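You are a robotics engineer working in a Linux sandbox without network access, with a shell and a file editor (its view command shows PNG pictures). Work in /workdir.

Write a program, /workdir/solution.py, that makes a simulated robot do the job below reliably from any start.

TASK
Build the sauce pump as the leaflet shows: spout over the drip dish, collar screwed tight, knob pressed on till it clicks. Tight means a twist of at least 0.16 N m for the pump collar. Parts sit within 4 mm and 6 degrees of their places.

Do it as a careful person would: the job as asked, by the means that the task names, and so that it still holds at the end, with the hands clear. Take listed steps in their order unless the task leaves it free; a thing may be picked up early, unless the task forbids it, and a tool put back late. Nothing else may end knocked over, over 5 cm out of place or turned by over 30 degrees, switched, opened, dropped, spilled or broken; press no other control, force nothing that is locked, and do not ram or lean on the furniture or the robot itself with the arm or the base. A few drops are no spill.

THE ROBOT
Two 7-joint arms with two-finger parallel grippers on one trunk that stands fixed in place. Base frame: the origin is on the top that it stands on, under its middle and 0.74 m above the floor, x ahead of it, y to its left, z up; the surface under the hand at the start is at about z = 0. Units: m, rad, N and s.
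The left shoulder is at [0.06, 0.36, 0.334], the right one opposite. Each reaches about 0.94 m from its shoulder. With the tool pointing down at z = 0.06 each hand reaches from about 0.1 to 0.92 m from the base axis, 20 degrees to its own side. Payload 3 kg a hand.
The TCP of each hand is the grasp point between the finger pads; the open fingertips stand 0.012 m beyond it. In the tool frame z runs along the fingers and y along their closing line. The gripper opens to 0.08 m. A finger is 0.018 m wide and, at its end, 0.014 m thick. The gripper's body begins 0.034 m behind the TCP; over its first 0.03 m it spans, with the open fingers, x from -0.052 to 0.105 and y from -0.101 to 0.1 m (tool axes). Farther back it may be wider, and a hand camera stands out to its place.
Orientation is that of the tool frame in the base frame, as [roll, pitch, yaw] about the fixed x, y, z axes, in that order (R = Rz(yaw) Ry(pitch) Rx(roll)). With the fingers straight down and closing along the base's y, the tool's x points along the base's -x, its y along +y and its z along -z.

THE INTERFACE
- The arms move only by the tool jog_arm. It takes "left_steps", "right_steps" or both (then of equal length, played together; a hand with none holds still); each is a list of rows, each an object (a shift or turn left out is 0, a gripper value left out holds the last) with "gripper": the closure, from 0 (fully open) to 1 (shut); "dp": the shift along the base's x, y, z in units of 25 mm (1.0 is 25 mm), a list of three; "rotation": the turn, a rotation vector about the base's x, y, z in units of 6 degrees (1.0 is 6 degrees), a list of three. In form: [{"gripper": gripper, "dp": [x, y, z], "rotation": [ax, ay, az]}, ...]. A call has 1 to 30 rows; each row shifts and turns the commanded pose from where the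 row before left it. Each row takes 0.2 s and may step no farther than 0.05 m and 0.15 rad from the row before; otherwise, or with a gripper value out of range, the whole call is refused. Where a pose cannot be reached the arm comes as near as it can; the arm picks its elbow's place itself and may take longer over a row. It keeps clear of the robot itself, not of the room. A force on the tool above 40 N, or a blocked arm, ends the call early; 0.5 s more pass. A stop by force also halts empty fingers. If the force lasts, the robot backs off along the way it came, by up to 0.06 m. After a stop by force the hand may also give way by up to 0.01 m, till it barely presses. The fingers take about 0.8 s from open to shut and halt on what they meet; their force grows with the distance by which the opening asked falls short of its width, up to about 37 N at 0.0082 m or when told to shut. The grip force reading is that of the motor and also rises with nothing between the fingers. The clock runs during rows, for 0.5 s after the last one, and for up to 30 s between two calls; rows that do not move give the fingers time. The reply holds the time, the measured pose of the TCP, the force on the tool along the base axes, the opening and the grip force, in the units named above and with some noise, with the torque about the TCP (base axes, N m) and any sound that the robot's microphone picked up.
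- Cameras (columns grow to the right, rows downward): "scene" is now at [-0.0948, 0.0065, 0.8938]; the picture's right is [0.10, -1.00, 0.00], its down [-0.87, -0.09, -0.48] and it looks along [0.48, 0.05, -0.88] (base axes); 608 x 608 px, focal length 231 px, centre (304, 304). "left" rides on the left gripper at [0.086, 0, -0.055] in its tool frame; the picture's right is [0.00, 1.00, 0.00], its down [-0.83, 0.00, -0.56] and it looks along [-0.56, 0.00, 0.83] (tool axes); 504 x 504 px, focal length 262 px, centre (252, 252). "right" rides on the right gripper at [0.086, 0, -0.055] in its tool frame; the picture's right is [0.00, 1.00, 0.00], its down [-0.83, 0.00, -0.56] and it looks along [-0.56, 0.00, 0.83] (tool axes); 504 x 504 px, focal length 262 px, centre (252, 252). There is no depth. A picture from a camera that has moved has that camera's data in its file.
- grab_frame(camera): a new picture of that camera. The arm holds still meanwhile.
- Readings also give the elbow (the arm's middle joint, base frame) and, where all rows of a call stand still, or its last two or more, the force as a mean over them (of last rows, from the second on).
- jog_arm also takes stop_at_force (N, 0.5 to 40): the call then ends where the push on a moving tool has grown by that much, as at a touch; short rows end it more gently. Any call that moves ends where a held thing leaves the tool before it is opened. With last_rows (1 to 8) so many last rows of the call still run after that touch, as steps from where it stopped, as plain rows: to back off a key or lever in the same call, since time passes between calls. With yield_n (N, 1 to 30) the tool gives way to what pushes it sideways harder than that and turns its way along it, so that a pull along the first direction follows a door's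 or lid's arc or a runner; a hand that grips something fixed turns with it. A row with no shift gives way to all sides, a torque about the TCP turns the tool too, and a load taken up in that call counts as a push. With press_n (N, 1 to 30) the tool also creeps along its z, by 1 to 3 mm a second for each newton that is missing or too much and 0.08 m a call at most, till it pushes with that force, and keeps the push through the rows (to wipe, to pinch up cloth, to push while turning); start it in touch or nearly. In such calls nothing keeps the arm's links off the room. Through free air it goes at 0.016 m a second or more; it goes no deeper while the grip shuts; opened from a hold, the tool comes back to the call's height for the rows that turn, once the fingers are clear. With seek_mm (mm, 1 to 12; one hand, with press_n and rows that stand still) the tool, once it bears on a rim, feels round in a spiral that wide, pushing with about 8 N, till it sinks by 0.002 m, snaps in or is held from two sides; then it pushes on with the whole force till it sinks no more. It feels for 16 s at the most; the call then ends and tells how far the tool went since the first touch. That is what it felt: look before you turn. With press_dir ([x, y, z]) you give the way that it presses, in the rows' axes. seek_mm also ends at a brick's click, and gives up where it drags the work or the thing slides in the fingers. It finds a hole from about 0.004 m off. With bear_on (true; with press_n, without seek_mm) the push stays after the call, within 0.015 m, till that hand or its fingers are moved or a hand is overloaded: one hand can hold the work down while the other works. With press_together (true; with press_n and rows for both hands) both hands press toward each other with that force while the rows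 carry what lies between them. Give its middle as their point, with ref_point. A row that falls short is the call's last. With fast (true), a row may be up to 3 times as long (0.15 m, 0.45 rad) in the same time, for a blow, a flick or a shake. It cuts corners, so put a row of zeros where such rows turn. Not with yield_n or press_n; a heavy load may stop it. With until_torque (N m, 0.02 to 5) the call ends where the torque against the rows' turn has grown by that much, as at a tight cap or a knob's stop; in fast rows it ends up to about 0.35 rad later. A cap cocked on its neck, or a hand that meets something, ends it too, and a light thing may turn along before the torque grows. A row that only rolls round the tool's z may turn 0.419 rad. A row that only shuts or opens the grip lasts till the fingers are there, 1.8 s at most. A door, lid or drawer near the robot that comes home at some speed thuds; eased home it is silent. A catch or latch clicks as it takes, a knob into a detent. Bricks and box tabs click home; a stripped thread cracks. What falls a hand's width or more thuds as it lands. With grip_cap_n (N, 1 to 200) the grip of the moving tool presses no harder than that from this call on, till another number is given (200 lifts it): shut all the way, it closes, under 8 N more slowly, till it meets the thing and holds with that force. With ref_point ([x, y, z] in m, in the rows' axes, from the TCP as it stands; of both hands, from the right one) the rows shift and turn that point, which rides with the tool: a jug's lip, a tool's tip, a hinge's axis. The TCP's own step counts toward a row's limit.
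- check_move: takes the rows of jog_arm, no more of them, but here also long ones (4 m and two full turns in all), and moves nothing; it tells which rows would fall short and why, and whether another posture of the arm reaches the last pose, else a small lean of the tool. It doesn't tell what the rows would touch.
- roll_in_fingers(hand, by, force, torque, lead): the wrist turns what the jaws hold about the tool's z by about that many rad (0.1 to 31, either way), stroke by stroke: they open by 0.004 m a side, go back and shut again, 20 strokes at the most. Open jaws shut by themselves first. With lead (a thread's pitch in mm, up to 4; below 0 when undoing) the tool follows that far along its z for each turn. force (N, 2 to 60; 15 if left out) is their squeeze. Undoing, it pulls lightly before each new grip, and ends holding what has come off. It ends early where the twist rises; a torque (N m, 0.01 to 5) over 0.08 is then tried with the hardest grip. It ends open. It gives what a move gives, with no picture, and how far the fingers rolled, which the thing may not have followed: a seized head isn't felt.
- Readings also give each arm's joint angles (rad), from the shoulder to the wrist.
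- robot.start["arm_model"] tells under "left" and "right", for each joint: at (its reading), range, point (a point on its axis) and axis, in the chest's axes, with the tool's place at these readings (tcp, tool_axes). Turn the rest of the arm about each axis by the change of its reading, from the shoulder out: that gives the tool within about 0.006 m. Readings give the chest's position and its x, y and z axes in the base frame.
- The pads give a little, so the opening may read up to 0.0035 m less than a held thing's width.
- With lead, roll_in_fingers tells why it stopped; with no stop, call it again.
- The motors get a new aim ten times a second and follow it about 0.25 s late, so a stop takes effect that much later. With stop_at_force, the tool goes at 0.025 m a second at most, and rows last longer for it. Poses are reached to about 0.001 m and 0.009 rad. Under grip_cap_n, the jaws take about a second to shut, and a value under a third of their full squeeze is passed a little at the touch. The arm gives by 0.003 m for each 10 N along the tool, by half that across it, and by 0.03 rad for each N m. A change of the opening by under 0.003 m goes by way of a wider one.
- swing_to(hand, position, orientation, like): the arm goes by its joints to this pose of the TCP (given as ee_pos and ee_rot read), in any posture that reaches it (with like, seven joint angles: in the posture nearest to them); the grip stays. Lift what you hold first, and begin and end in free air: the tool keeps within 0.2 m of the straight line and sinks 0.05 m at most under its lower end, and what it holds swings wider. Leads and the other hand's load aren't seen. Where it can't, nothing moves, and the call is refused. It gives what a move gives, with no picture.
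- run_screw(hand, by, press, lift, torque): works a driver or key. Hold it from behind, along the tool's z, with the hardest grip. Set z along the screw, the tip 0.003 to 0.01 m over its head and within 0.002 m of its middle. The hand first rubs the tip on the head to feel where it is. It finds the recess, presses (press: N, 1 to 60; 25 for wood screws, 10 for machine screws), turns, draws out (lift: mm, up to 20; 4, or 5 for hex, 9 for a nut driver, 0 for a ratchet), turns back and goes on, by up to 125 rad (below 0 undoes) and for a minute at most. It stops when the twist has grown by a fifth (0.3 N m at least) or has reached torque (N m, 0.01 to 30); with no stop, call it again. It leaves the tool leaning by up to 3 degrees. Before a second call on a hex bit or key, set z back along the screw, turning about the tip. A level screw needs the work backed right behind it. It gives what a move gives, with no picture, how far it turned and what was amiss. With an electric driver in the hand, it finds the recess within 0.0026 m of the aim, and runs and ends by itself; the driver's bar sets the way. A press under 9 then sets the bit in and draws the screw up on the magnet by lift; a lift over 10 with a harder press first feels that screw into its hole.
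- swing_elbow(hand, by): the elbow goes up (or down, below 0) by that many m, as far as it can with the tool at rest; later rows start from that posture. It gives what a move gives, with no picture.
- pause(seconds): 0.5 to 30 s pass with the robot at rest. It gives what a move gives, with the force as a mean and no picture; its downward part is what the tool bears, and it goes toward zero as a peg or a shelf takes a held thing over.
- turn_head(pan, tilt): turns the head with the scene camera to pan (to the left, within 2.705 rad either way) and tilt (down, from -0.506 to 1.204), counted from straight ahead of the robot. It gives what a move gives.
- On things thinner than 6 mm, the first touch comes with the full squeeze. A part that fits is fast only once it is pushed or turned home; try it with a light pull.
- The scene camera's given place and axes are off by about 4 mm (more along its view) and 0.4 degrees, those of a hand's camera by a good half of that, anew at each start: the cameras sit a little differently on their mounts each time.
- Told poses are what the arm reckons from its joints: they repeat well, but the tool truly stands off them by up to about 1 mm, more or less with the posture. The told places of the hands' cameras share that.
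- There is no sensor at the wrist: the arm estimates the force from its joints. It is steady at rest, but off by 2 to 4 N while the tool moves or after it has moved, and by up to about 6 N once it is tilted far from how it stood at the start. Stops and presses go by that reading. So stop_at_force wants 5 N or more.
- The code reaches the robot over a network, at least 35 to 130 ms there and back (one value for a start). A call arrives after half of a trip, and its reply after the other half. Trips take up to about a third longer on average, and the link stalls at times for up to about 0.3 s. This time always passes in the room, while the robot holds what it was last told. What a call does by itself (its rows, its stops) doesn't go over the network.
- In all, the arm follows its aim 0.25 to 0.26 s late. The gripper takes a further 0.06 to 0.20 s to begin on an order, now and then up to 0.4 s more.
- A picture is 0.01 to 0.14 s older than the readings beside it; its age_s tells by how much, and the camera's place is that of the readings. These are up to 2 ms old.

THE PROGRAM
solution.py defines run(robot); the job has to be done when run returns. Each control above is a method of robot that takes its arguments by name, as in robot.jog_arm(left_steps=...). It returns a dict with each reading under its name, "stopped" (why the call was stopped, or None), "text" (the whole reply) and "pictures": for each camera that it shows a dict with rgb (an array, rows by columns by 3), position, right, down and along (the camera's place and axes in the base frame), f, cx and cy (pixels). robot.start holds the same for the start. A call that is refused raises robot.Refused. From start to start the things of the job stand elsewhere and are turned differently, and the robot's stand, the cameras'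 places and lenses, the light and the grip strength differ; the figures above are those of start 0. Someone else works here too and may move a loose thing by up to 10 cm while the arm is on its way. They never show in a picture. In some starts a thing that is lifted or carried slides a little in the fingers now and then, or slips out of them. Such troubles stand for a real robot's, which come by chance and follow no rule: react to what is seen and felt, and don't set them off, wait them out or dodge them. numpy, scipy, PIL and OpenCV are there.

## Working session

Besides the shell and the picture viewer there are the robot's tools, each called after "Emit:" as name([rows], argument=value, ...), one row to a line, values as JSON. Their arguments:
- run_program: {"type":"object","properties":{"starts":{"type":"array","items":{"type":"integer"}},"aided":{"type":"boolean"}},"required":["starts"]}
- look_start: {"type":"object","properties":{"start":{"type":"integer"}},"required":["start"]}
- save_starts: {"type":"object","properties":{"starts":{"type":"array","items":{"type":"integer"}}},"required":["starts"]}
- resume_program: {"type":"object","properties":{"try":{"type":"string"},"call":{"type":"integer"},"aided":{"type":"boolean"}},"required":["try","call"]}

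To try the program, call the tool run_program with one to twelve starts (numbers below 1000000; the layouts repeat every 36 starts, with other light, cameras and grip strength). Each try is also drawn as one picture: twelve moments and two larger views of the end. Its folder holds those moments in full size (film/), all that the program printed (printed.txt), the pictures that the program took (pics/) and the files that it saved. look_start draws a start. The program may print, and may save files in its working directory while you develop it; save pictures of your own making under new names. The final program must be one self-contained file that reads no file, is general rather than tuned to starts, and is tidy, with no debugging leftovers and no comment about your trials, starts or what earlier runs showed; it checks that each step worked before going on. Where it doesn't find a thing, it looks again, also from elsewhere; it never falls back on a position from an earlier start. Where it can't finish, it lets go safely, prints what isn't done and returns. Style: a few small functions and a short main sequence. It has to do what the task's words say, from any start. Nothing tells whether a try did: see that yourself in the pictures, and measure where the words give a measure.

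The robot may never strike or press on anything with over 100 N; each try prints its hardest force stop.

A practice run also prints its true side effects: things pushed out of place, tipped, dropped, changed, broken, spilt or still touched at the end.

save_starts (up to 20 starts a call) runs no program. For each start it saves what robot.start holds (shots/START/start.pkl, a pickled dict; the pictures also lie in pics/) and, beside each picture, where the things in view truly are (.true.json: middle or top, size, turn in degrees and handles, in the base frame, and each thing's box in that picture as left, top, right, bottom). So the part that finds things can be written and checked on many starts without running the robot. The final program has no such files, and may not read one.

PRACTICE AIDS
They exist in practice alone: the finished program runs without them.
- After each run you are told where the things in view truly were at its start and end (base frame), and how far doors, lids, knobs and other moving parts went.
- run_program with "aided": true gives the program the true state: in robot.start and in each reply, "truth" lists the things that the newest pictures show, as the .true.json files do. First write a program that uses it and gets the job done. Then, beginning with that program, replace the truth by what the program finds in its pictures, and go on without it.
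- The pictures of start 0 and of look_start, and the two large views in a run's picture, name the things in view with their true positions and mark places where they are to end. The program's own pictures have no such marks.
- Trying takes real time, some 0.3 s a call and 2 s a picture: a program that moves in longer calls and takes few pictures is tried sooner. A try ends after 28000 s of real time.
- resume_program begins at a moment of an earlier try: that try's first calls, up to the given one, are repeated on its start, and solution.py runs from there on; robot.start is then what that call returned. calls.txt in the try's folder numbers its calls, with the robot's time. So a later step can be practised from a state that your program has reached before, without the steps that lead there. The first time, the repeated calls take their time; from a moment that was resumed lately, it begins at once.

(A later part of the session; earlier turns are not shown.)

```bash
cd /workdir && ./lg 021 7 0 330 | head -330
```

```text
[1 1.8] L jog 6 [0. 0. 60.5] -> [508.9 195.3 399.9] w80.2 F [-0.5 0.3 -1.5] 
[1 1.8] ===== install jar
[2 3.5] R swing_to -> [431.9 -360. 643.9] w80.2 F [-0.6 0.1 -0.1] 
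[3 5.5] L swing_to -> [432.3 359.6 643.9] w80.2 F [0.3 -1.4 -0.2] 
[4 8.5] L swing_to -> [385.4 309.1 284.8] w80.2 F [0.4 -0.5 1.4] 
[6 10.1] L swing_to -> [454. 194.5 417.2] w80.2 F [0.5 1. 1.2] 
[7 12.4] L swing_to -> [342.3 -5.1 271.7] w80.2 F [1.5 0.2 -0.3] 
[9 15.1] L swing_to -> [296.4 181.4 269.7] w80.2 F [-0.7 -1. -1.3] 
[11 17.6] L swing_to -> [342.4 373.5 265.7] w80.2 F [-1. -0.8 0.5] 
[13 20.1] L swing_to -> [432.5 361. 643.9] w80.2 F [0.2 0.2 -0.9] 
[14 23.1] R swing_to -> [385.8 -310.1 285.3] w80.2 F [-0.2 0.3 -1.] 
[16 24.4] R swing_to -> [414.5 -208. 334.8] w80.2 F [1. 0.2 0.8] 
[17 26.0] R swing_to -> [344. 6.3 271.4] w80.2 F [-0.3 0.8 1.] 
[19 28.7] R swing_to -> [297.4 -180. 269.8] w80.2 F [-0.2 0.5 0.8] 
[21 31.3] R swing_to -> [343. -373.2 265.3] w80.2 F [1.2 0.5 1.4] 
[23 33.8] R swing_to -> [433.3 -359.4 643.6] w80.2 F [-0.1 0. 0.6] 
[23 33.8] search leaflet 3 [0.592 0.115 0.] 
[23 33.8] search board 6 [0.351 -0.195 0.] 
[23 33.8] search second board 6 [0.331 0.291 0.] 
[23 33.8] search press 6 [0.433 -0.490 0.] | err [1.8 -0.1 0.] tilt 0.0/0 yaw -180/-90.0
[23 33.8] search stand 6 [0.342 0.085 0.] | err [0.1 -0.6 -0.] tilt 0.0/0 yaw -178/-88.0
[23 33.8] search jar 4 [0.408 0.386 0.007] | err [-0.8 0.7 -0.6] tilt 0.2/0 yaw -1/88.0
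[23 33.8] search body 6 [0.332 0.241 0.008] | err [0.8 0.6 -0.2] tilt 0.5/0 yaw -180/-90.0
[23 33.8] search cup 1 [0.331 0.240 0.] 
[23 33.8] search knob 6 [0.372 -0.204 0.008] | err [1.2 -0.4 0.1] tilt 3.5/0 yaw -89/-59.0
[23 33.8] search collar 4 [0.137 -0.206 0.000] | err [0.7 -1.3 0.1] tilt 0.8/0 yaw 1/-14.0
[23 33.8] search plunger 5 [0.182 -0.273 0.000] | err [1.5 -0.3 -0.2] tilt 0.2/0 yaw 2/146.0
[23 33.8] search spring 6 [0.412 -0.129 0.008] | err [0.9 -1.2 0.1] tilt 2.7/0 yaw 121/99.0
[23 33.8] search ball 1 [0.400 -0.035 -0.000] | err [1.6 -3.1 -0.1] tilt 0.0/0 yaw -1/-126.0
[23 33.8] search peg 1 [0.302 -0.190 0.] 
[23 33.8] choose jar 0.6s ('left', 'axis', array([-0.26, 0.01, -0.97]), 'open', 76, np.float64(0.65))
[24 59.9] L jog 1  0.050 -> [432.6 361. 643.9] w76.0 F [-0.4 0.3 -0.2] 
[25 61.9] L swing_to -> [427.1 387.7 182.3] w76.0 F [-0.3 -1. -0.5] 
[26 61.9] #0 sight jar moved [1. -0.9 0.9] [-0. 0. 0.1] sup 0.85 rat 0.84 | err [0.2 -0.2 0.3] tilt 0.2/0 yaw -1/88.0
[27 63.3] L jog 1 [-3. -1.9 -14.5] {saf 15} -> [424.7 384.4 168.2] w76.0 F [-0.3 -1.7 0.4] 
[28 66.1] L jog 3 [-14.7 1.3 -53.] {saf 10} -> [409.6 386.2 115.5] w76.0 F [0.1 0.3 -0.6] 
[29 67.8] L jog 1  1.0 -> [409.6 386.2 115.5] w57.8 F [0.3 0.2 -0.8] 
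[30 67.8] #1 s_load jar moved [0.9 -0.8 -0.6] [-0.2 0.1 -0.3] sup 0.78 | err [0.6 -0.2 -0.7] tilt 0.5/0 yaw -1/88.0
[31 71.0] L jog 3 [0. 0. 60.] {saf 25} -> [410. 386.4 174.1] w57.8 F [-1.1 -0.4 -4.1] 
[32 71.0] #2 s_load jar moved [0. -0.1 -0.] [-0.1 -0.1 -0.1] sup 0.77 | err [0.5 0. -0.] tilt 0.5/0 yaw -1/89.0
[33 72.8] L swing_to -> [484.8 336.6 290.1] w57.8 F [-0.3 0.2 -1.6] 
[34 74.3] L swing_to -> [341.7 88.2 232.3] w57.8 F [0. -0.1 -1.8] 
[35 74.3] #3 s_load jar moved [-0. 0.1 -0.1] [0.2 0.1 0.1] sup 0.65 | err [0.4 0.4 -0.3] tilt 0.1/1 yaw 2/92.0
[35 74.3] #4 s_built stand moved [-1.2 -0.1 -0.1] [0. -0.3 -0.] sup 0.95 | err [-0.4 0.2 -0.1] tilt 0.3/0 yaw -178/-88.0
[36 75.4] L jog 1 [-1.1 -1.1 0.] {saf 15} -> [341.5 87.7 233.] w57.8 F [-0.1 -0.6 -2.5] 
[37 79.0] L jog 15 [-0.7 -0.7 -21.7] {saf 6} -> [340.7 87.7 212.1] w57.8 F [-1.4 -0.3 -1.5] 
[38 79.0] #5 s_load jar moved [-0.1 0.1 -0.] [0.1 0.1 0.] sup 0.63 | err [0.3 -0.1 0.4] tilt 0.2/1 yaw 2/92.0
[38 79.0] #6 s_built stand moved [-0.1 0. 0.3] [0. -0.5 0.1] sup 0.96 | err [-0.3 0.3 0.3] tilt 0.5/0 yaw -178/-88.0
[39 80.2] L jog 1 [0. -0.4 -0.] {saf 15} -> [341. 86.5 212.] w57.8 F [-0.7 -0.5 -1.6] 
[40 86.8] L jog 30 [-0.1 0.6 -90.2] {saf 6} -> [342. 87. 122.5] w57.8 F [-0.6 -0.7 0.1] 
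[41 88.3] L jog 1  0.14 -> [341.6 87.1 121.5] w68.8 F [-1. 0.2 -0.7] 
[42 91.7] L jog 4 [17.8 1.1 67.7] {saf 20} -> [359.7 88.1 189.1] w68.8 F [-1. -0.3 -1.6] 
[43 91.7] ===== install body
[43 91.7] choose body 1.6s ('right', 'axis', array([0. , 0.01, -1.]), 'open', 53, np.float64(0.55))
[44 96.2] L swing_to -> [433.2 360.3 643.8] w68.8 F [-0.4 0.1 0.7] 
[45 97.4] R jog 1  0.337 -> [433.1 -359.8 643.4] w52.8 F [0.5 0. 0.9] 
[46 99.0] R swing_to -> [537. -54.8 467.4] w52.8 F [-0.9 1.1 0.9] 
[47 101.4] R swing_to -> [332.6 240.1 210.4] w52.8 F [0.9 -0.4 0.7] 
[48 101.4] #9 sight body moved [0.2 1.1 -0.7] [0.7 1. 0.2] sup 0.89 rat 0.88 | err [1. 1.7 -0.9] tilt 1.4/0 yaw -180/-90.0
[49 103.7] R jog 1 [1.5 -0.5 -16.3] {saf 15} -> [333.5 239.1 194.6] w52.8 F [-0.7 -0.3 1.2] 
[50 106.5] R jog 3 [-0.2 1.5 -55.1] {saf 10} -> [333.3 240.7 139.6] w52.8 F [0.5 -0.2 0.8] 
[51 108.2] R jog 1  1.0 -> [333.1 240.4 139.6] w33.4 F [-0.1 -1.8 1.1] 
[52 108.2] #10 s_load body moved [1.5 -0.1 0.1] [-0.5 -0.8 -0.1] sup 0.75 | err [2.3 1.7 -0.6] tilt 0.6/0 yaw -179/-90.0
[53 111.4] R jog 4 [0. 0. 60.] {saf 25} -> [333.5 241.2 199.7] w33.4 F [-0.3 0.1 -3.1] 
[54 111.4] #11 s_load body moved [0.1 -0.2 0.2] [-0.3 0. 0.] sup 0.74 | err [2. 0.8 -0.8] tilt 0.5/0 yaw -179/-90.0
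[55 113.2] R swing_to -> [451.7 134.3 328.1] w33.4 F [1.1 1.3 -3.2] 
[56 115.5] R swing_to -> [341.2 85.2 281.9] w33.4 F [0.8 0.3 -2.5] 
[57 115.5] #12 s_load body moved [-0.6 0. -0.4] [-0.1 0.1 0.4] sup 0.72 | err [0.8 1. -1.3] tilt 0.2/0 yaw -177/-88.0
[57 115.5] #14 s_built jar moved [-0.3 1. -0.1] [-0. -0.1 0.1] sup 0.61 | err [2.8 0. 2.5] tilt 0.1/0 yaw -178/92.0
[58 116.8] R jog 1 [2.5 -0.1 -0.] {saf 15} -> [343.7 85.4 283.] w33.4 F [0.5 0.2 -2.5] 
[59 124.1] R jog 30 [-0.1 -0.2 -106.7] {saf 6} -> [344.4 85.3 176.2] w33.4 F [0.2 1.5 -2.8] 
[60 124.1] #15 s_load body moved [0.2 0.1 0.6] [0.7 0.3 0.2] sup 0.72 | err [1.4 1. 0.1] tilt 0.6/0 yaw -178/-88.0
[60 124.1] #17 s_built jar moved [2.1 0. 0.1] [-0. 0.1 -1.1] sup 0.60 | err [5.2 -0.1 2.4] tilt 0.1/0 yaw -179/92.0
[61 125.7] R jog 1 [1.1 0.6 0.] {saf 15} -> [345.3 86. 175.8] w33.4 F [0.4 0.7 -3.6] 
[62 128.4] R jog 11 [0.3 -0.3 -15.2] {saf 6} -> [344.9 86.2 159.9] w33.4 F [0.5 1. -1.3] 
[63 130.3] R jog 1  0.445 -> [345.1 86.4 160.1] w44.5 F [0.4 0.6 0.9] 
[64 133.7] R jog 4 [0.3 -0.2 70.] {saf 20} -> [345.2 86. 230.2] w44.5 F [0.8 0.4 -0.4] 
[65 133.7] #20 s_built body moved [-2. 0.4 -2.8] [0.1 0.3 -0.6] sup 0.80 | err [1.2 0.5 -0.1] tilt 0.3/0 yaw -179/-90.0
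[65 133.7] ===== install ball
[65 133.7] choose ball 2.8s ('left', 'axis', array([-0.18, 0.18, -0.97]), 'open', 34, np.float64(0.96))
[66 139.8] R swing_to -> [432.7 -360.6 643.9] w44.5 F [0.4 1.3 -0.2] 
[67 141.7] L jog 1  0.575 -> [432.3 360.5 643.9] w33.4 F [1. -0.2 -0.6] 
[68 144.7] L swing_to -> [439.4 -33.6 229.8] w33.4 F [0.2 -1. -1.9] 
[69 146.1] L swing_to -> [413.9 -47. 85.2] w33.4 F [-0.8 -0.6 -1.7] 
[70 146.1] #21 sight ball moved [-1.7 1.9 -0.2] [0. 0. 0.] sup 0.56 rat 0.41 | err [-0.2 -1.2 -0.3] tilt 0.0/0 yaw -1/-126.0
[71 148.3] L jog 1 [-4.8 3.6 -15.6] {saf 15} -> [408.8 -44.7 69.] w33.4 F [0.2 -1. -1.4] 
[72 151.1] L jog 3 [-9.6 11.1 -52.7] {saf 10} -> [399.2 -33.5 16.] w33.4 F [0.6 -1.9 -0.2] 
[73 152.3] L jog 1  1.0 -> [399.1 -33.5 16.2] w14.4 F [0.9 -1.9 0.1] 
[74 152.3] #22 s_load ball moved [-0.7 -0.2 0.5] [0. 0. 0.] sup 0.61 | err [0.2 -0.3 0.3] tilt 0.3/0 yaw -1/-126.0
[75 155.5] L jog 4 [0. 0. 60.] {saf 25} -> [398.7 -34. 76.] w14.4 F [-0.2 -0.7 -1.4] 
[76 155.5] #23 s_load ball moved [-0.1 -0. 0.2] [0. 0. 0.] sup 0.60 | err [-0.3 -0.6 0.5] tilt 0.3/0 yaw -1/-126.0
[77 157.3] L swing_to -> [379.3 -42.7 241.7] w14.4 F [0.3 -0.4 -0.5] 
[78 158.7] L swing_to -> [347.3 87.3 210.7] w14.4 F [-0.6 -0.4 -0.7] 
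[79 158.7] #24 s_load ball moved [-0. 0.1 -0.1] [0. 0. 0.] sup 0.47 | err [-0.2 -0.7 0.9] tilt 0.3/1 yaw 1/-125.0
[79 158.7] #27 s_built body moved [-5. 0.5 -1.1] [-0.2 -0.2 0.2] sup 0.79 | err [0. -1.2 -0.1] tilt 0.3/0 yaw -179/-90.0
[80 160.1] L jog 1 [-1.6 -2. -0.] {saf 15} -> [345.6 84.8 210.6] w14.4 F [-0.9 0. -1.8] 
[81 162.9] L jog 11 [-0.1 0.3 -15.6] {saf 6} -> [345.9 84.5 196.1] w14.4 F [0. -0.2 -1.] 
[82 162.9] #28 s_load ball moved [0.1 0. 0.1] [0. 0. 0.] sup 0.64 | err [-0.4 0. 0.4] tilt 0.4/0 yaw 1/-125.0
[82 162.9] #31 s_built body moved [9.1 -0.8 -0.9] [-0.3 -0.3 0.] sup 0.80 | err [0.2 -1.3 -0.1] tilt 0.5/0 yaw -179/-90.0
[83 164.7] L jog 1 [-0.4 0.4 -0.] {saf 15} -> [344.9 84.8 196.] w14.4 F [0.3 0.2 -1.6] 
[84 166.7] L jog 7 [0.5 0.3 -10.1] {saf 6} -> [345.6 85.3 185.6] w14.4 F [-0.4 -1.2 0.9] 
[85 167.7] L jog 1  0.682 -> [345.5 85.3 185.6] w25.5 F [0.4 -1.3 0.8] ['heard: thud']
[86 171.1] L jog 4 [12.6 -12.5 67.7] {saf 20} -> [357.6 72.9 253.6] w25.5 F [0.2 -2. -2.2] 
[86 171.1] ===== install spring
[86 171.1] choose spring 4.4s ('left', 'axis', array([-0.01, 0.21, -0.98]), 'open', 44, np.float64(0.62))
[87 176.5] L jog 1  0.450 -> [357.6 72.9 253.3] w44.5 F [0.2 -1.7 -2.] 
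[88 178.6] L swing_to -> [412.6 -141.1 144.3] w44.5 F [-0.9 0. -1.5] 
[89 178.6] #32 sight spring moved [-1.2 4.1 0.1] [-0. -0.3 0.] sup 0.21 rat 0.17 | err [-0.2 2.9 0.1] tilt 2.8/0 yaw 121/99.0
Mishap: the spring isn't where it was.
[90 181.5] L swing_to -> [524.3 124.8 573.2] w44.5 F [0.6 -0.3 0.6] 
[91 182.9] L swing_to -> [431.6 360.8 644.2] w44.5 F [1.4 -0.6 -0.2] 
[92 184.1] L jog 1  0.0 -> [432.3 360. 644.1] w80.2 F [1.2 -0.5 -0.4] 
[93 187.0] L swing_to -> [385.6 310. 285.6] w80.2 F [0.6 -0.6 1.] 
[95 188.6] L swing_to -> [405.8 59. 352.4] w80.2 F [0.5 0.9 0.8] 
[96 189.8] L swing_to -> [342.3 -5.3 271.7] w80.2 F [1.9 -0.2 0.3] 
[98 192.5] L swing_to -> [297. 181. 270.1] w80.2 F [-1.9 -0.6 -2.9] 
[100 195.1] L swing_to -> [342.2 373.1 265.5] w80.2 F [-0.7 -1.6 -0.4] 
[102 197.6] L swing_to -> [432.5 360.2 643.4] w80.2 F [-0.4 1. -0.2] 
[103 198.8] R jog 1  0.0 -> [433.3 -359.9 643.9] w79.4 F [0.5 -0.1 -0.7] 
[104 201.7] R swing_to -> [386. -309.7 285.3] w79.4 F [0.3 0.9 1.3] 
[106 203.3] R swing_to -> [354.9 -45.9 304.9] w79.4 F [0.4 0.8 0.7] 
[107 204.4] R swing_to -> [344.1 5.8 271.6] w79.4 F [0.3 1.5 0.4] 
[109 207.1] R swing_to -> [297.4 -180.5 270.1] w79.4 F [0.6 0.4 0.9] 
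[111 209.7] R swing_to -> [343.4 -372.4 265.4] w79.4 F [1.7 1.2 0.2] 
[113 212.2] R swing_to -> [433.9 -359.9 644.] w79.4 F [-0.5 -0.3 -0.1] 
[113 212.2] search knob 6 [0.369 -0.204 0.008] | err [0. -0.3 0.2] tilt 4.1/0 yaw 121/-59.0
[113 212.2] search collar 5 [0.137 -0.206 0.000] | err [0.7 -1.2 -0.2] tilt 0.2/0 yaw -4/-14.0
[113 212.2] search plunger 5 [0.182 -0.273 0.000] | err [1.6 -0.1 -0.2] tilt 0.4/0 yaw -65/146.0
[113 212.2] search spring 6 [0.412 -0.128 0.008] | err [1.1 -1. 0.] tilt 2.5/0 yaw 49/99.0
[113 212.2] choose spring 3.9s ('right', 'axis', array([-0.09, -0.28, -0.96]), 'open', 44, np.float64(0.7))
[114 223.7] R jog 1  0.450 -> [433.9 -360. 643.6] w43.3 F [0.1 0.7 -0.6] 
[115 225.7] R swing_to -> [420.1 -105.2 142.4] w43.3 F [0.3 -0.7 0.8] 
[116 225.7] #33 sight spring moved [2.8 1.6 0.4] [1.2 -1.8 0.1] sup 0.26 rat 0.22 | err [3.9 0.6 0.4] tilt 2.5/0 yaw 49/99.0
[117 227.4] R jog 1 [-2.5 -4.5 -13.3] {saf 15} -> [417. -109.4 129.9] w43.3 F [1. 0.6 0.4] 
[118 230.2] R jog 3 [-2.9 -14.7 -53.5] {saf 10} -> [414.2 -124.2 76.5] w43.3 F [0.4 0.8 0.9] 
[119 231.6] R jog 1  1.0 -> [414.3 -124. 77.2] w25.1 F [0.2 0.1 2.1] 
[120 231.6] #34 s_load spring moved [-1.3 -4.3 0.1] [0.3 0. 0.] sup 0.48 | err [1.1 -2.2 1.3] tilt 2.3/1 yaw 49/100.0
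[121 235.2] R jog 4 [0. 0. 60.] {saf 25} -> [414.3 -124. 136.1] w25.1 F [0.7 0.2 0.] 
[122 235.2] #35 s_load spring moved [0.4 1.3 -1.1] [-0.7 0.8 -0.] sup 0.33 | err [1. -1.3 0.1] tilt 2.3/1 yaw 49/100.0
[123 237.4] R swing_to -> [439.3 3.6 260.6] w25.1 F [0.8 0.1 -0.6] 
[124 238.7] R swing_to -> [346.2 89.1 258.3] w25.1 F [1.2 -0.7 -0.8] 
[125 238.7] #36 s_load spring moved [-0.3 -0.4 0.4] [1.1 -1.2 -0.] sup 0.34 | err [0.4 -1.3 1.] tilt 1.8/1 yaw 31/82.0
[125 238.7] #39 s_built body moved [-6.3 1.4 0.] [0. -0.1 -0.3] sup 0.68 | err [1.6 0.4 -0.8] tilt 0.1/0 yaw -179/-90.0
[126 240.6] R jog 1 [2.3 0.5 -0.1] {saf 15} -> [349.4 89.2 258.9] w25.1 F [0. 0.8 0.1] 
[127 243.7] R jog 13 [-0.8 0.3 -19.4] {saf 6} -> [347.9 89.3 239.1] w25.1 F [0.6 0.3 0.8] 
[128 243.7] #40 s_load spring moved [0.6 0.9 -0.8] [-0.5 0.8 -0.] sup 0.21 | err [0.8 -0.8 -0.3] tilt 1.0/1 yaw 31/82.0
[128 243.7] #43 s_built body moved [-0.5 -0.1 0.2] [0.1 -0.2 0.] sup 0.71 | err [1.5 0.4 -0.5] tilt 0.2/0 yaw -179/-90.0
[129 246.1] R jog 1 [-0.5 -1. 0.1] {saf 15} -> [347.6 88.3 240.1] w25.1 F [0.2 -0.3 0.3] 
[130 248.6] R jog 10 [-0.4 -0. -14.5] {saf 6} -> [347.3 88.1 225.5] w25.1 F [0.2 0.9 0.4] 
[131 248.6] #44 s_load spring moved [-1.3 -2. 1.6] [-0. -0.7 -0.] sup 0.26 | err [-0.3 -2.8 1.6] tilt 0.8/1 yaw 31/82.0
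[131 248.6] #47 s_built body moved [0. -0.2 0.2] [-0. 0.2 0.2] sup 0.71 | err [1.7 0.3 -0.4] tilt 0.2/0 yaw -179/-90.0
[132 250.9] R jog 1 [2.2 2.5 -0.] {saf 15} -> [349.5 89.7 225.2] w25.1 F [-0.5 -1.1 0.4] 
[133 256.1] R jog 23 [0.2 0.6 -34.2] {saf 6} -> [349.2 90.1 190.7] w25.1 F [0.3 0.4 0.7] 
[134 257.1] R jog 1  0.548 -> [349.2 90.1 190.7] w36.1 F [0.9 0.8 1.2] ['heard: thud']
[135 260.4] R jog 4 [11.9 14.5 67.4] {saf 20} -> [362. 104.7 258.1] w36.1 F [1.1 0. -0.9] 
[135 260.4] ===== install plunger
[135 260.4] choose plunger 6.9s ('left', 'axis', array([-0.46, -0.22, -0.86]), 'open', 30, np.float64(0.88))
[136 270.3] R swing_to -> [434.5 -359.3 643.6] w36.1 F [1.1 1. 0.4] 
[137 271.6] L jog 1  0.625 -> [432.1 360.2 644.3] w30.4 F [-0.8 -0.6 0.3] 
[138 273.4] L swing_to -> [478.4 41.1 544.7] w30.4 F [0.2 0.4 -0.1] 
[139 275.7] L swing_to -> [215.2 -257.5 144.5] w30.4 F [0. -0.5 -1.5] 
[140 275.7] #48 sight plunger moved [-2.4 1.9 1.] [-0.4 0.6 0.] sup 0.78 rat 0.55 | err [-0.8 1.8 0.9] tilt 1.1/0 yaw -65/146.0
[141 277.1] L jog 1 [-7.8 -1.2 -12.5] {saf 15} -> [207.5 -257.4 132.] w30.4 F [0.6 -1. -1.3] 
[142 279.9] L jog 3 [-25.6 -13.1 -46.8] {saf 10} -> [182. -271.2 86.] w30.4 F [-0.9 -0.5 0.1] 
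[143 280.9] L jog 1  1.0 -> [182.1 -270.9 86.1] w11.4 F [-0.4 -0.2 0.7] 
[144 280.9] #49 s_load plunger moved [-0. 0.9 -0.8] [0. 1. -0.] sup 0.82 | err [-0.7 1.1 0.8] tilt 2.2/0 yaw -65/146.0
[145 284.1] L jog 4 [0. 0. 60.] {saf 25} -> [182.3 -270.6 145.5] w11.4 F [-1.2 -0.8 -3.8] 
[146 284.1] #50 s_load plunger moved [0.2 0.1 -0.] [-0.2 0.5 -0.] sup 0.78 | err [-0.4 1.5 0.4] tilt 2.7/0 yaw -65/146.0
[147 286.5] L swing_to -> [472.8 3.2 282.1] w11.4 F [-0.4 -0.9 -1.8] 
[148 288.1] L swing_to -> [345.3 86.3 275.] w11.4 F [0.3 -1.4 -3.4] 
[149 288.1] #51 s_load plunger moved [0.6 0.1 0.1] [-0.1 0.4 -0.] sup 0.62 | err [0.2 1.9 0.8] tilt 0.7/3 yaw -104/107.0
[149 288.1] #54 s_built body moved [6. -0.1 -1.7] [-0.1 -0.1 -1.] sup 0.60 | err [6. -0.3 8.3] tilt 0.2/0 yaw 180/-89.0
[150 289.7] L jog 1 [3.8 -0.2 -0.] {saf 15} -> [349. 85.8 275.4] w11.4 F [0.1 -1.6 -2.6] 
[151 291.7] L jog 7 [0.2 0.4 -10.] {saf 6} -> [349.1 86.2 264.9] w11.4 F [0. -1. -1.2] 
[152 291.7] #55 s_load plunger moved [0.6 -0.3 0.8] [0.1 -0.3 -0.] sup 0.64 | err [0.9 1.4 1.8] tilt 0.2/3 yaw -105/106.0
[152 291.7] #58 s_built body moved [0.5 2. 0.4] [0. 0. 0.8] sup 0.71 | err [1.3 1.3 2.] tilt 0.0/0 yaw -179/-89.0
[153 293.5] L jog 1 [-5. 2.2 0.] {saf 15} -> [344.5 88.2 265.4] w11.4 F [-0.9 -1.8 -3.7] 
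[154 296.7] L jog 15 [-0.2 0. -22.1] {saf 6} -> [344. 88.6 250.3] w11.4 F [-1. -1.2 -1.7] STOP13 force 
[155 296.7] #59 s_load plunger moved [0.4 -0.3 0.2] [0. 0.1 -0.] sup 0.60 | err [1.8 1.4 2.3] tilt 0.2/2 yaw -104/107.0
[155 296.7] #62 s_built body moved [3.4 -1.4 0.3] [0.2 0.2 0.2] sup 0.72 | err [-0.7 1.7 0.5] tilt 0.3/0 yaw -179/-89.0
[156 298.5] L jog 1 [-2.5 0.8 3.] {saf 15} -> [341.8 89.2 253.4] w11.4 F [0.4 -2.1 -3.5] 
[157 300.7] L jog 8 [-0.5 0.1 -12.] {saf 6} -> [341.6 88.7 241.4] w11.4 F [-0.9 -1.4 -1.] 
[158 300.7] #63 s_load plunger moved [0. 0. 0.1] [0.2 0.5 0.] sup 0.63 | err [1.6 1. 2.3] tilt 0.8/2 yaw -104/107.0
[158 300.7] #66 s_built body moved [1. -0.4 0.5] [0.1 0.2 0.] sup 0.70 | err [0.2 1.6 0.6] tilt 0.2/0 yaw -179/-89.0
[159 302.5] L jog 1 [-0.5 0.6 -0.] {saf 15} -> [340.2 90. 240.8] w11.4 F [0.5 -1.5 -2.4] 
[160 309.2] L jog 30 [0.9 -0.6 -47.3] {saf 6} -> [340.5 89.8 196.5] w11.4 F [-0.6 -0.2 -1.3] STOP30 force 
[161 310.2] L jog 1  0.72 -> [340.5 89.8 196.5] w22.4 F [-0.3 -0.4 -1.7] 
[162 313.6] L jog 4 [31.9 -7.3 61.9] {saf 20} -> [372.3 82.6 258.7] w22.4 F [-0.6 0.1 -2.9] 
[163 313.6] #69 s_built body moved [-0.1 1. 0.8] [0. -0.2 0.1] sup 0.66 | err [-0.2 1.7 1.] tilt 0.2/0 yaw -179/-89.0
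[163 313.6] #70 s_built plunger moved [0.1 0.1 0.] [-0.1 0. 0.] sup 0.55 | err [-0.9 1.1 1.1] tilt 0.1/0 yaw -179/107.0
[163 313.6] ===== install collar
[163 313.6] choose collar 8.4s ('left', 'axis', array([-0.16, -0.21, -0.96]), 'open', 64, np.float64(0.64))
[164 323.9] L jog 1  0.199 -> [372.3 82.4 258.5] w64.2 F [-0.8 -0.7 -2.5] 
[165 326.7] L swing_to -> [443.9 -107.2 298.4] w64.2 F [0.4 0.6 0.2] 
[166 328.6] L swing_to -> [148.5 -190.1 86.9] w64.2 F [-0.6 -1.6 -0.2] 
[167 328.6] #71 sight collar moved [-2.3 1.5 1.1] [0.4 -0.4 0.] sup 0.90 rat 0.74 | err [-1.5 0.3 0.9] tilt 0.4/0 yaw -4/-14.0
[168 330.1] L jog 1 [-4.4 -2.7 -13.9] {saf 15} -> [143.4 -193.2 73.3] w64.2 F [-0.6 -0.2 -0.2] 
[169 332.8] L jog 3 [-7.6 -11. -53.2] {saf 10} -> [136.4 -204.3 20.2] w64.2 F [0.2 -0.2 -0.3] 
[170 334.5] L jog 1  1.0 -> [136.4 -204.2 20.3] w45.2 F [-0.6 0.6 -1.] 
[171 334.5] #72 s_load collar moved [-0.5 0.4 0.4] [0.1 -0.3 -0.] sup 0.87 | err [-0.3 0.7 1.1] tilt 0.3/0 yaw -4/-14.0
[172 337.7] L jog 4 [0. 0. 60.] {saf 25} -> [136.9 -203.8 79.7] w45.2 F [0.3 -0.1 -1.2] 
[173 337.7] #73 s_load collar moved [-0.1 -0.1 -0.1] [0.1 -0. 0.] sup 0.90 | err [-0.5 1.1 1.3] tilt 0.4/0 yaw -4/-14.0
[174 340.9] L swing_to -> [228.1 -134.5 295.9] w45.2 F [0.4 -2.5 -2.6] 
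[175 342.7] L swing_to -> [343.2 89.5 256.2] w45.2 F [-0.1 -1.7 -2.3] 
[176 342.7] #74 s_load collar moved [0.1 0. -0.1] [0.2 0.1 -0.] sup 0.70 | err [-0.1 1.4 1.1] tilt 0.4/1 yaw -59/-68.0
[176 342.7] #77 s_built body moved [-13.4 -1.2 0.1] [0. 0. 0.2] sup 0.71 | err [0.1 1.7 1.2] tilt 0.0/0 yaw -179/-89.0
[176 342.7] #78 s_built plunger moved [-0.4 -0. 0.1] [0. -0.4 0.] sup 0.64 | err [-0.8 1. 1.3] tilt 0.4/0 yaw -179/107.0
[177 344.3] L jog 1 [-0.1 -1.3 0.] {saf 15} -> [343.3 87.9 256.1] w45.2 F [-0.3 -1.2 -1.8] 
[178 349.2] L jog 22 [0.1 0.4 -32.9] {saf 6} -> [343.4 87.2 223.7] w45.2 F [-1. -0.5 -1.] 
[179 349.2] #79 s_load collar moved [-0.5 0.1 -0.1] [0. 0.7 -0.] sup 0.63 | err [-0.8 1.1 0.6] tilt 0.7/1 yaw -59/-68.0
[179 349.2] #82 s_built body moved [-1.3 -0.2 -1.5] [-0. 0.2 -0.1] sup 0.77 | err [-1.4 1.6 -0.1] tilt 0.2/0 yaw -179/-89.0
[179 349.2] #83 s_built plunger moved [-0.4 0.1 0.1] [0. -0.4 0.] sup 0.63 | err [-2.2 1.1 -0.] tilt 0.4/0 yaw -179/107.0
[180 351.4] L jog 1 [-0.9 0.9 0.] {saf 15} -> [341.8 88.4 223.8] w45.2 F [0.1 -1.5 -0.5] 
[181 356.4] L jog 22 [0.5 -0.1 -32.8] {saf 6} -> [341.9 88.3 190.6] w45.2 F [-0.6 -0.3 -1.] 
[182 356.4] #84 s_load collar moved [0.4 -0. 0.1] [0.1 -0.6 0.] sup 0.66 | err [-0.8 1.3 0.5] tilt 0.5/0 yaw -59/-69.0
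[182 356.4] #87 s_built body moved [-1. -0.8 -2.1] [0.1 0. 0.1] sup 0.78 | err [0.2 1.8 1.4] tilt 0.1/0 yaw -179/-89.0
[183 358.2] L jog 1 [2.5 -0.1 -0.] {saf 15} -> [344.7 88.8 190.1] w45.2 F [-1.2 -1.2 -0.5] 
[184 360.3] L jog 6 [-0.4 -0.4 -8.8] {saf 6} -> [344. 88.4 181.7] w45.2 F [-0.9 0.4 1.4] STOP6 force 
[185 361.3] L jog 1  0.297 -> [344.1 88.4 181.7] w56.2 F [0.1 0.5 1.2] 
[186 364.7] L jog 4 [18.4 -0.4 67.6] {saf 20} -> [362. 88.1 249.2] w56.2 F [-0.4 -0.8 -4.1] 
[187 364.7] #90 s_built body moved [-2.3 0.5 0.5] [-0. -0.1 0.1] sup 0.76 | err [0.3 1.4 0.9] tilt 0.1/0 yaw -179/-89.0
[187 364.7] #91 s_built collar moved [0.1 0. -0.2] [-0. -0.4 0.] sup 0.73 | err [-0.2 1.8 0.7] tilt 0.4/0 yaw -179/-69.0
[187 364.7] ===== tighten collar
[188 366.7] L jog 1  0.275 -> [362.1 87.7 248.9] w58.1 F [-0.5 -0.7 -4.3] 
[189 369.8] L swing_to -> [342.8 89.3 252.4] w58.1 F [0.4 -0.7 0.2] 
[190 369.8] #94 s_built body moved [7.6 1.9 0.2] [-0.1 0.1 -0.1] sup 0.92 | err [-0.4 0.2 0.7] tilt 0.1/0 yaw -179/-89.0
[191 371.3] L jog 1 [0.2 -1.4 -10.] {saf 15} -> [343.2 88.1 242.1] w58.1 F [0.2 -0.3 1.7] 
[192 372.5] L jog 1 [-0. -0.4 -15.2] {saf 15} -> [343.4 87.7 227.1] w58.1 F [-0.4 -0.8 0.6] 
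[193 372.5] #97 s_built body moved [-1.5 -2.2 -0.7] [-0. -0. 0.] sup 0.85 | err [-0.4 0.1 1.] tilt 0.0/0 yaw -179/-89.0
[194 374.1] L jog 1 [-0.3 -0. -10.] {saf 15} -> [343.1 87.2 217.8] w58.1 F [-0.3 -1.2 0.8] 
[195 375.9] L jog 2 [-0.1 0.3 -30.6] {saf 15} -> [343.1 87.1 186.4] w58.1 F [-0.1 -0.3 1.4] 
[196 378.6] L jog 10 [-0.1 0.4 -9.2] {saf 5} -> [343.4 87. 180.5] w58.1 F [0.1 -1.1 2.] STOP10 force 
[197 379.3] L jog 1 [0. 0. 0.5] {saf 15} -> [343.4 87. 180.5] w58.1 F [0.1 -1.2 1.7] 
[198 380.7] L jog 1  0.300 -> [343.4 87. 180.5] w55.9 F [-0.1 -1. 1.7] 
[199 382.5] L jog 6  -> [342.9 87.6 180.4] w55.9 F [-1.7 -1. 1.5] 
[200 384.1] L jog 1  1.0 -> [343. 87.3 180.4] w45.2 F [-2. -1.2 1.] 
[201 385.7] L jog 5  {until_torque 0.25} -> [342.9 87.4 180.3] w45.2 F [-0.1 -0.9 -0.1] 
[202 386.9] L jog 1  0.300 -> [342.7 87.5 181.1] w56.2 F [-0.8 -0.6 -0.4] 
[203 389.4] L jog 11  -> [343.5 87.8 180.1] w56.2 F [-0.3 0.1 4.5] 
[204 391.1] L jog 1  1.0 -> [343.6 87.8 180.1] w45.2 F [0.4 -1.6 4.5] 
[205 391.9] L jog 8  {until_torque 0.25} -> [343.6 87.9 180.1] w45.2 F [0.3 -1.4 4.6] 
[206 393.3] L jog 1  0.300 -> [344. 88.5 180.3] w56.2 F [0.1 -1.5 3.3] 
[207 394.1] L jog 14  -> [344. 88.5 180.3] w56.2 F [0. -1.5 3.1] 
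[208 395.5] L jog 1  1.0 -> [343.9 87.9 180.2] w45.2 F [-2.7 -1.5 3.2] 
[209 396.3] L jog 8  {until_torque 0.25} -> [344. 87.9 180.2] w45.2 F [-2.5 -1.5 3.4] 
[210 398.2] L jog 1  0.300 -> [344.5 88. 180.3] w56.2 F [-0.7 -0.6 2.8] 
[211 399.0] L jog 14  -> [344.5 88. 180.3] w56.2 F [-0.7 -0.5 3.] 
[212 400.6] L jog 1  1.0 -> [344.1 88. 180.3] w45.2 F [-2.6 -1.5 4.4] 
[213 401.4] L jog 8  {until_torque 0.25} -> [344.1 88. 180.3] w45.2 F [-2.4 -1.3 4.4] 
[214 403.3] L jog 1  0.300 -> [344.6 88.3 180.3] w56.2 F [-0.3 -0.6 3.9] 
[215 404.1] L jog 14  -> [344.6 88.3 180.3] w56.2 F [-0.4 -0.5 4.] 
[216 405.6] L jog 1  1.0 -> [344.5 88.2 180.3] w45.2 F [-0.7 -1.2 0.5] 
[217 406.4] L jog 8  {until_torque 0.25} -> [344.5 88.2 180.3] w45.2 F [-0.9 -1.1 0.2] 
[218 407.5] L jog 1  0.300 -> [344.5 88.2 180.3] w56.2 F [0.1 -0.3 -0.5] 
[219 408.3] L jog 14  -> [344.5 88.2 180.3] w56.2 F [0. -0.3 -0.1] 
[220 409.8] L jog 1  1.0 -> [344.4 88.1 180.4] w45.2 F [0. -0.2 -0.2] 
[221 410.6] L jog 8  {until_torque 0.25} -> [344.4 88.1 180.4] w45.2 F [0.1 -0.3 -0.4] 
[222 412.0] L jog 1  0.300 -> [344.4 88.1 180.3] w56.2 F [0.3 -0.1 -0.2] 
[223 412.8] L jog 14  -> [344.4 88.1 180.3] w56.2 F [0.3 -0.2 -0.3] 
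[224 414.3] L jog 1  1.0 -> [344.4 88.1 180.3] w45.2 F [0.2 0. -0.6] 
[225 415.1] L jog 8  {until_torque 0.25} -> [344.4 88.1 180.3] w45.2 F [0. 0. -0.7] 
[226 416.1] L jog 1  0.300 -> [344.4 88.1 180.3] w56.2 F [0.2 0. -1.3] 
[227 416.9] L jog 14  -> [344.4 88.1 180.3] w56.2 F [0.1 0.1 -1.3] 
[228 418.5] L jog 1  1.0 -> [344.4 88.1 180.3] w45.2 F [0.1 0.1 -1.2] 
[229 419.3] L jog 8  {until_torque 0.25} -> [344.4 88.1 180.3] w45.2 F [-0.1 0.1 -1.2] 
[230 420.3] L jog 1  0.300 -> [344.4 88.1 180.3] w56.2 F [0. 0. -1.1] 
[231 421.1] L jog 14  -> [344.4 88.1 180.3] w56.2 F [0.2 0. -0.9] 
[232 422.5] L jog 1  1.0 -> [344.4 88.1 180.3] w45.2 F [0.3 0.3 -0.9] 
[233 423.3] L jog 8  {until_torque 0.25} -> [344.4 88.1 180.3] w45.2 F [0.1 0.1 -0.9] 
[234 424.3] L jog 1  0.300 -> [344.4 88.1 180.3] w56.2 F [-0.1 0.9 -1.9] 
[235 425.1] L jog 14  -> [344.4 88.1 180.3] w56.2 F [-0.1 0.8 -2.3] 
[236 426.7] L jog 1  1.0 -> [344.4 88.1 180.3] w45.2 F [-0.5 0.6 -2.4] 
[237 427.5] L jog 8  {until_torque 0.25} -> [344.4 88.1 180.3] w45.2 F [-0.6 0.5 -2.2] 
[238 429.0] L jog 1  0.300 -> [344.4 88.1 180.3] w56.2 F [-0.2 1.2 -2.3] 
[239 429.8] L jog 14  -> [344.4 88.1 180.3] w56.2 F [-0.3 1. -2.1] 
[240 431.4] L jog 1  1.0 -> [344.4 88.1 180.3] w45.2 F [-0.2 0.9 -2.4] 
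[241 432.2] L jog 8  {until_torque 0.25} -> [344.4 88.1 180.3] w45.2 F [-0.1 1.1 -2.4] 
[242 433.2] L jog 1  0.300 -> [344.4 88.1 180.3] w56.2 F [-0.2 0.4 -1.8] 
[243 434.0] L jog 14  -> [344.4 88.1 180.3] w56.2 F [-0.2 0.3 -1.8] 
[244 435.6] L jog 1  1.0 -> [344.4 88.1 180.3] w45.2 F [-0.4 0.4 -2.] 
[245 436.4] L jog 8  {until_torque 0.25} -> [344.4 88.1 180.3] w45.2 F [-0.1 0.5 -2.2] 
[246 437.6] L jog 1  0.300 -> [344.4 88.1 180.3] w56.2 F [0. 0. -1.1] 
[247 438.5] L jog 14  -> [344.4 88.1 180.3] w56.2 F [-0.1 -0.1 -1.1] 
[248 440.0] L jog 1  1.0 -> [344.4 88.1 180.3] w45.2 F [0. 0.3 -1.] 
[249 440.8] L jog 8  {until_torque 0.25} -> [344.4 88.1 180.3] w45.2 F [-0.3 -0.1 -1.1] 
[250 441.8] L jog 1  0.300 -> [344.4 88.1 180.3] w56.2 F [0. 0.2 -0.5] 
[251 442.5] L jog 14  -> [344.4 88.1 180.3] w56.2 F [0.3 0.1 -0.3] 
[252 444.0] L jog 1  1.0 -> [344.4 88.1 180.3] w45.2 F [0.4 -0.2 -0.4] 
[253 444.8] L jog 8  {until_torque 0.25} -> [344.4 88.1 180.3] w45.2 F [0.3 -0.2 -0.7] 
[254 445.7] L jog 1  0.300 -> [344.4 88.1 180.3] w56.2 F [0.9 -0.2 -1.3] 
[255 446.5] L jog 14  -> [344.4 88.1 180.3] w56.2 F [0.7 0.2 -1.] 
[256 448.0] L jog 1  1.0 -> [344.4 88.1 180.3] w45.2 F [0.5 0. -1.1] 
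[257 448.9] L jog 8  {until_torque 0.25} -> [344.4 88.1 180.3] w45.2 F [0.7 -0.2 -0.7] 
[258 450.3] L jog 1  0.300 -> [344.4 88.1 180.3] w56.2 F [0.8 0.1 -1.1] 
[259 451.1] L jog 14  -> [344.4 88.1 180.3] w56.2 F [0.6 0. -1.1] 
[260 452.6] L jog 1  1.0 -> [344.4 88.1 180.3] w45.2 F [0.7 0.1 -1.2] 
[261 453.4] L jog 8  {until_torque 0.25} -> [344.4 88.1 180.3] w45.2 F [0.6 -0.1 -1.4] 
[262 454.3] L jog 1  0.300 -> [344.4 88.1 180.3] w56.2 F [0.8 -0.3 -1.] 
[263 455.1] L jog 14  -> [344.4 88.1 180.3] w56.2 F [0.8 -0.5 -1.4] 
[264 457.0] L jog 1  1.0 -> [344.4 88.1 180.3] w45.2 F [0.4 -0.6 -1.1] 
[265 457.8] L jog 8  {until_torque 0.25} -> [344.4 88.1 180.3] w45.2 F [0.4 -0.6 -0.9] 
[266 459.0] L jog 1  0.300 -> [344.4 88.1 180.3] w56.2 F [1.2 -0.6 -1.4] 
[267 459.7] L jog 14  -> [344.4 88.1 180.3] w56.2 F [1. -0.5 -1.5] 
[268 461.4] L jog 1  1.0 -> [344.4 88.1 180.3] w45.2 F [1.2 -0.6 -1.6] 
[269 462.2] L jog 8  {until_torque 0.25} -> [344.4 88.1 180.3] w45.2 F [1.1 -0.3 -1.6] 
[270 463.2] L jog 1  0.300 -> [344.4 88.1 180.3] w56.2 F [1.2 -0.3 -1.6] 
[271 464.0] L jog 14  -> [344.4 88.1 180.3] w56.2 F [0.9 -0.5 -1.7] 
[272 465.4] L jog 1  1.0 -> [344.4 88.1 180.3] w45.2 F [0.8 -0.6 -1.8] 
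[273 466.2] L jog 8  {until_torque 0.25} -> [344.4 88.1 180.3] w45.2 F [1. -0.7 -1.6] 
[274 467.2] L jog 1  0.300 -> [344.4 88.1 180.3] w56.2 F [0.8 -0.8 -1.5] 
[275 468.0] L jog 14  -> [344.4 88.1 180.3] w56.2 F [0.8 -0.8 -1.6] 
[276 469.6] L jog 1  1.0 -> [344.4 88.1 180.3] w45.2 F [0.9 -1.1 -2.1] 
[277 470.4] L jog 8  {until_torque 0.25} -> [344.4 88.1 180.3] w45.2 F [0.7 -1.2 -2.] 
[278 471.6] L jog 1  0.300 -> [344.4 88.1 180.3] w56.2 F [0.7 -1.4 -1.5] 
[279 472.4] L jog 14  -> [344.4 88.1 180.3] w56.2 F [0.8 -1.3 -1.4] 
[280 473.9] L jog 1  1.0 -> [344.4 88.1 180.3] w45.2 F [1.1 -1.6 -1.2] 
[281 474.6] L jog 8  {until_torque 0.25} -> [344.4 88.1 180.3] w45.2 F [0.9 -1.6 -1.] 
[282 475.6] L jog 1  0.300 -> [344.4 88.1 180.3] w56.2 F [0.3 -1.7 -0.9] 
[283 476.4] L jog 14  -> [344.4 88.1 180.3] w56.2 F [0.6 -1.8 -1.1] 
[284 477.9] L jog 1  1.0 -> [344.4 88.1 180.3] w45.2 F [0.9 -1.9 -0.7] 
[285 478.7] L jog 8  {until_torque 0.25} -> [344.4 88.1 180.3] w45.2 F [0.8 -2.1 -0.9] 
[286 479.6] L jog 1  0.300 -> [344.4 88.1 180.3] w56.2 F [0.6 -1.5 -1.1] 
[287 480.4] L jog 14  -> [344.4 88.1 180.3] w56.2 F [0.5 -1.8 -1.1] 
[288 482.1] L jog 1  1.0 -> [344.4 88.1 180.3] w45.2 F [0. -1.8 -1.1] 
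[289 482.9] L jog 8  {until_torque 0.25} -> [344.4 88.1 180.3] w45.2 F [0.2 -1.8 -0.9] 
[290 483.9] L jog 1  0.300 -> [344.4 88.1 180.3] w56.2 F [-0.1 -1.5 -0.7] 
[291 484.7] L jog 14  -> [344.4 88.1 180.3] w56.2 F [0.4 -1.4 -0.6] 
[292 486.2] L jog 1  1.0 -> [344.4 88.1 180.3] w45.2 F [0.4 -1.5 -1.] 
[293 486.9] L jog 8  {until_torque 0.25} -> [344.4 88.1 180.3] w45.2 F [0.4 -1.6 -1.2] 
[294 487.9] L jog 1  0.300 -> [344.4 88.1 180.3] w56.2 F [0.5 -1.9 -0.8] 
```

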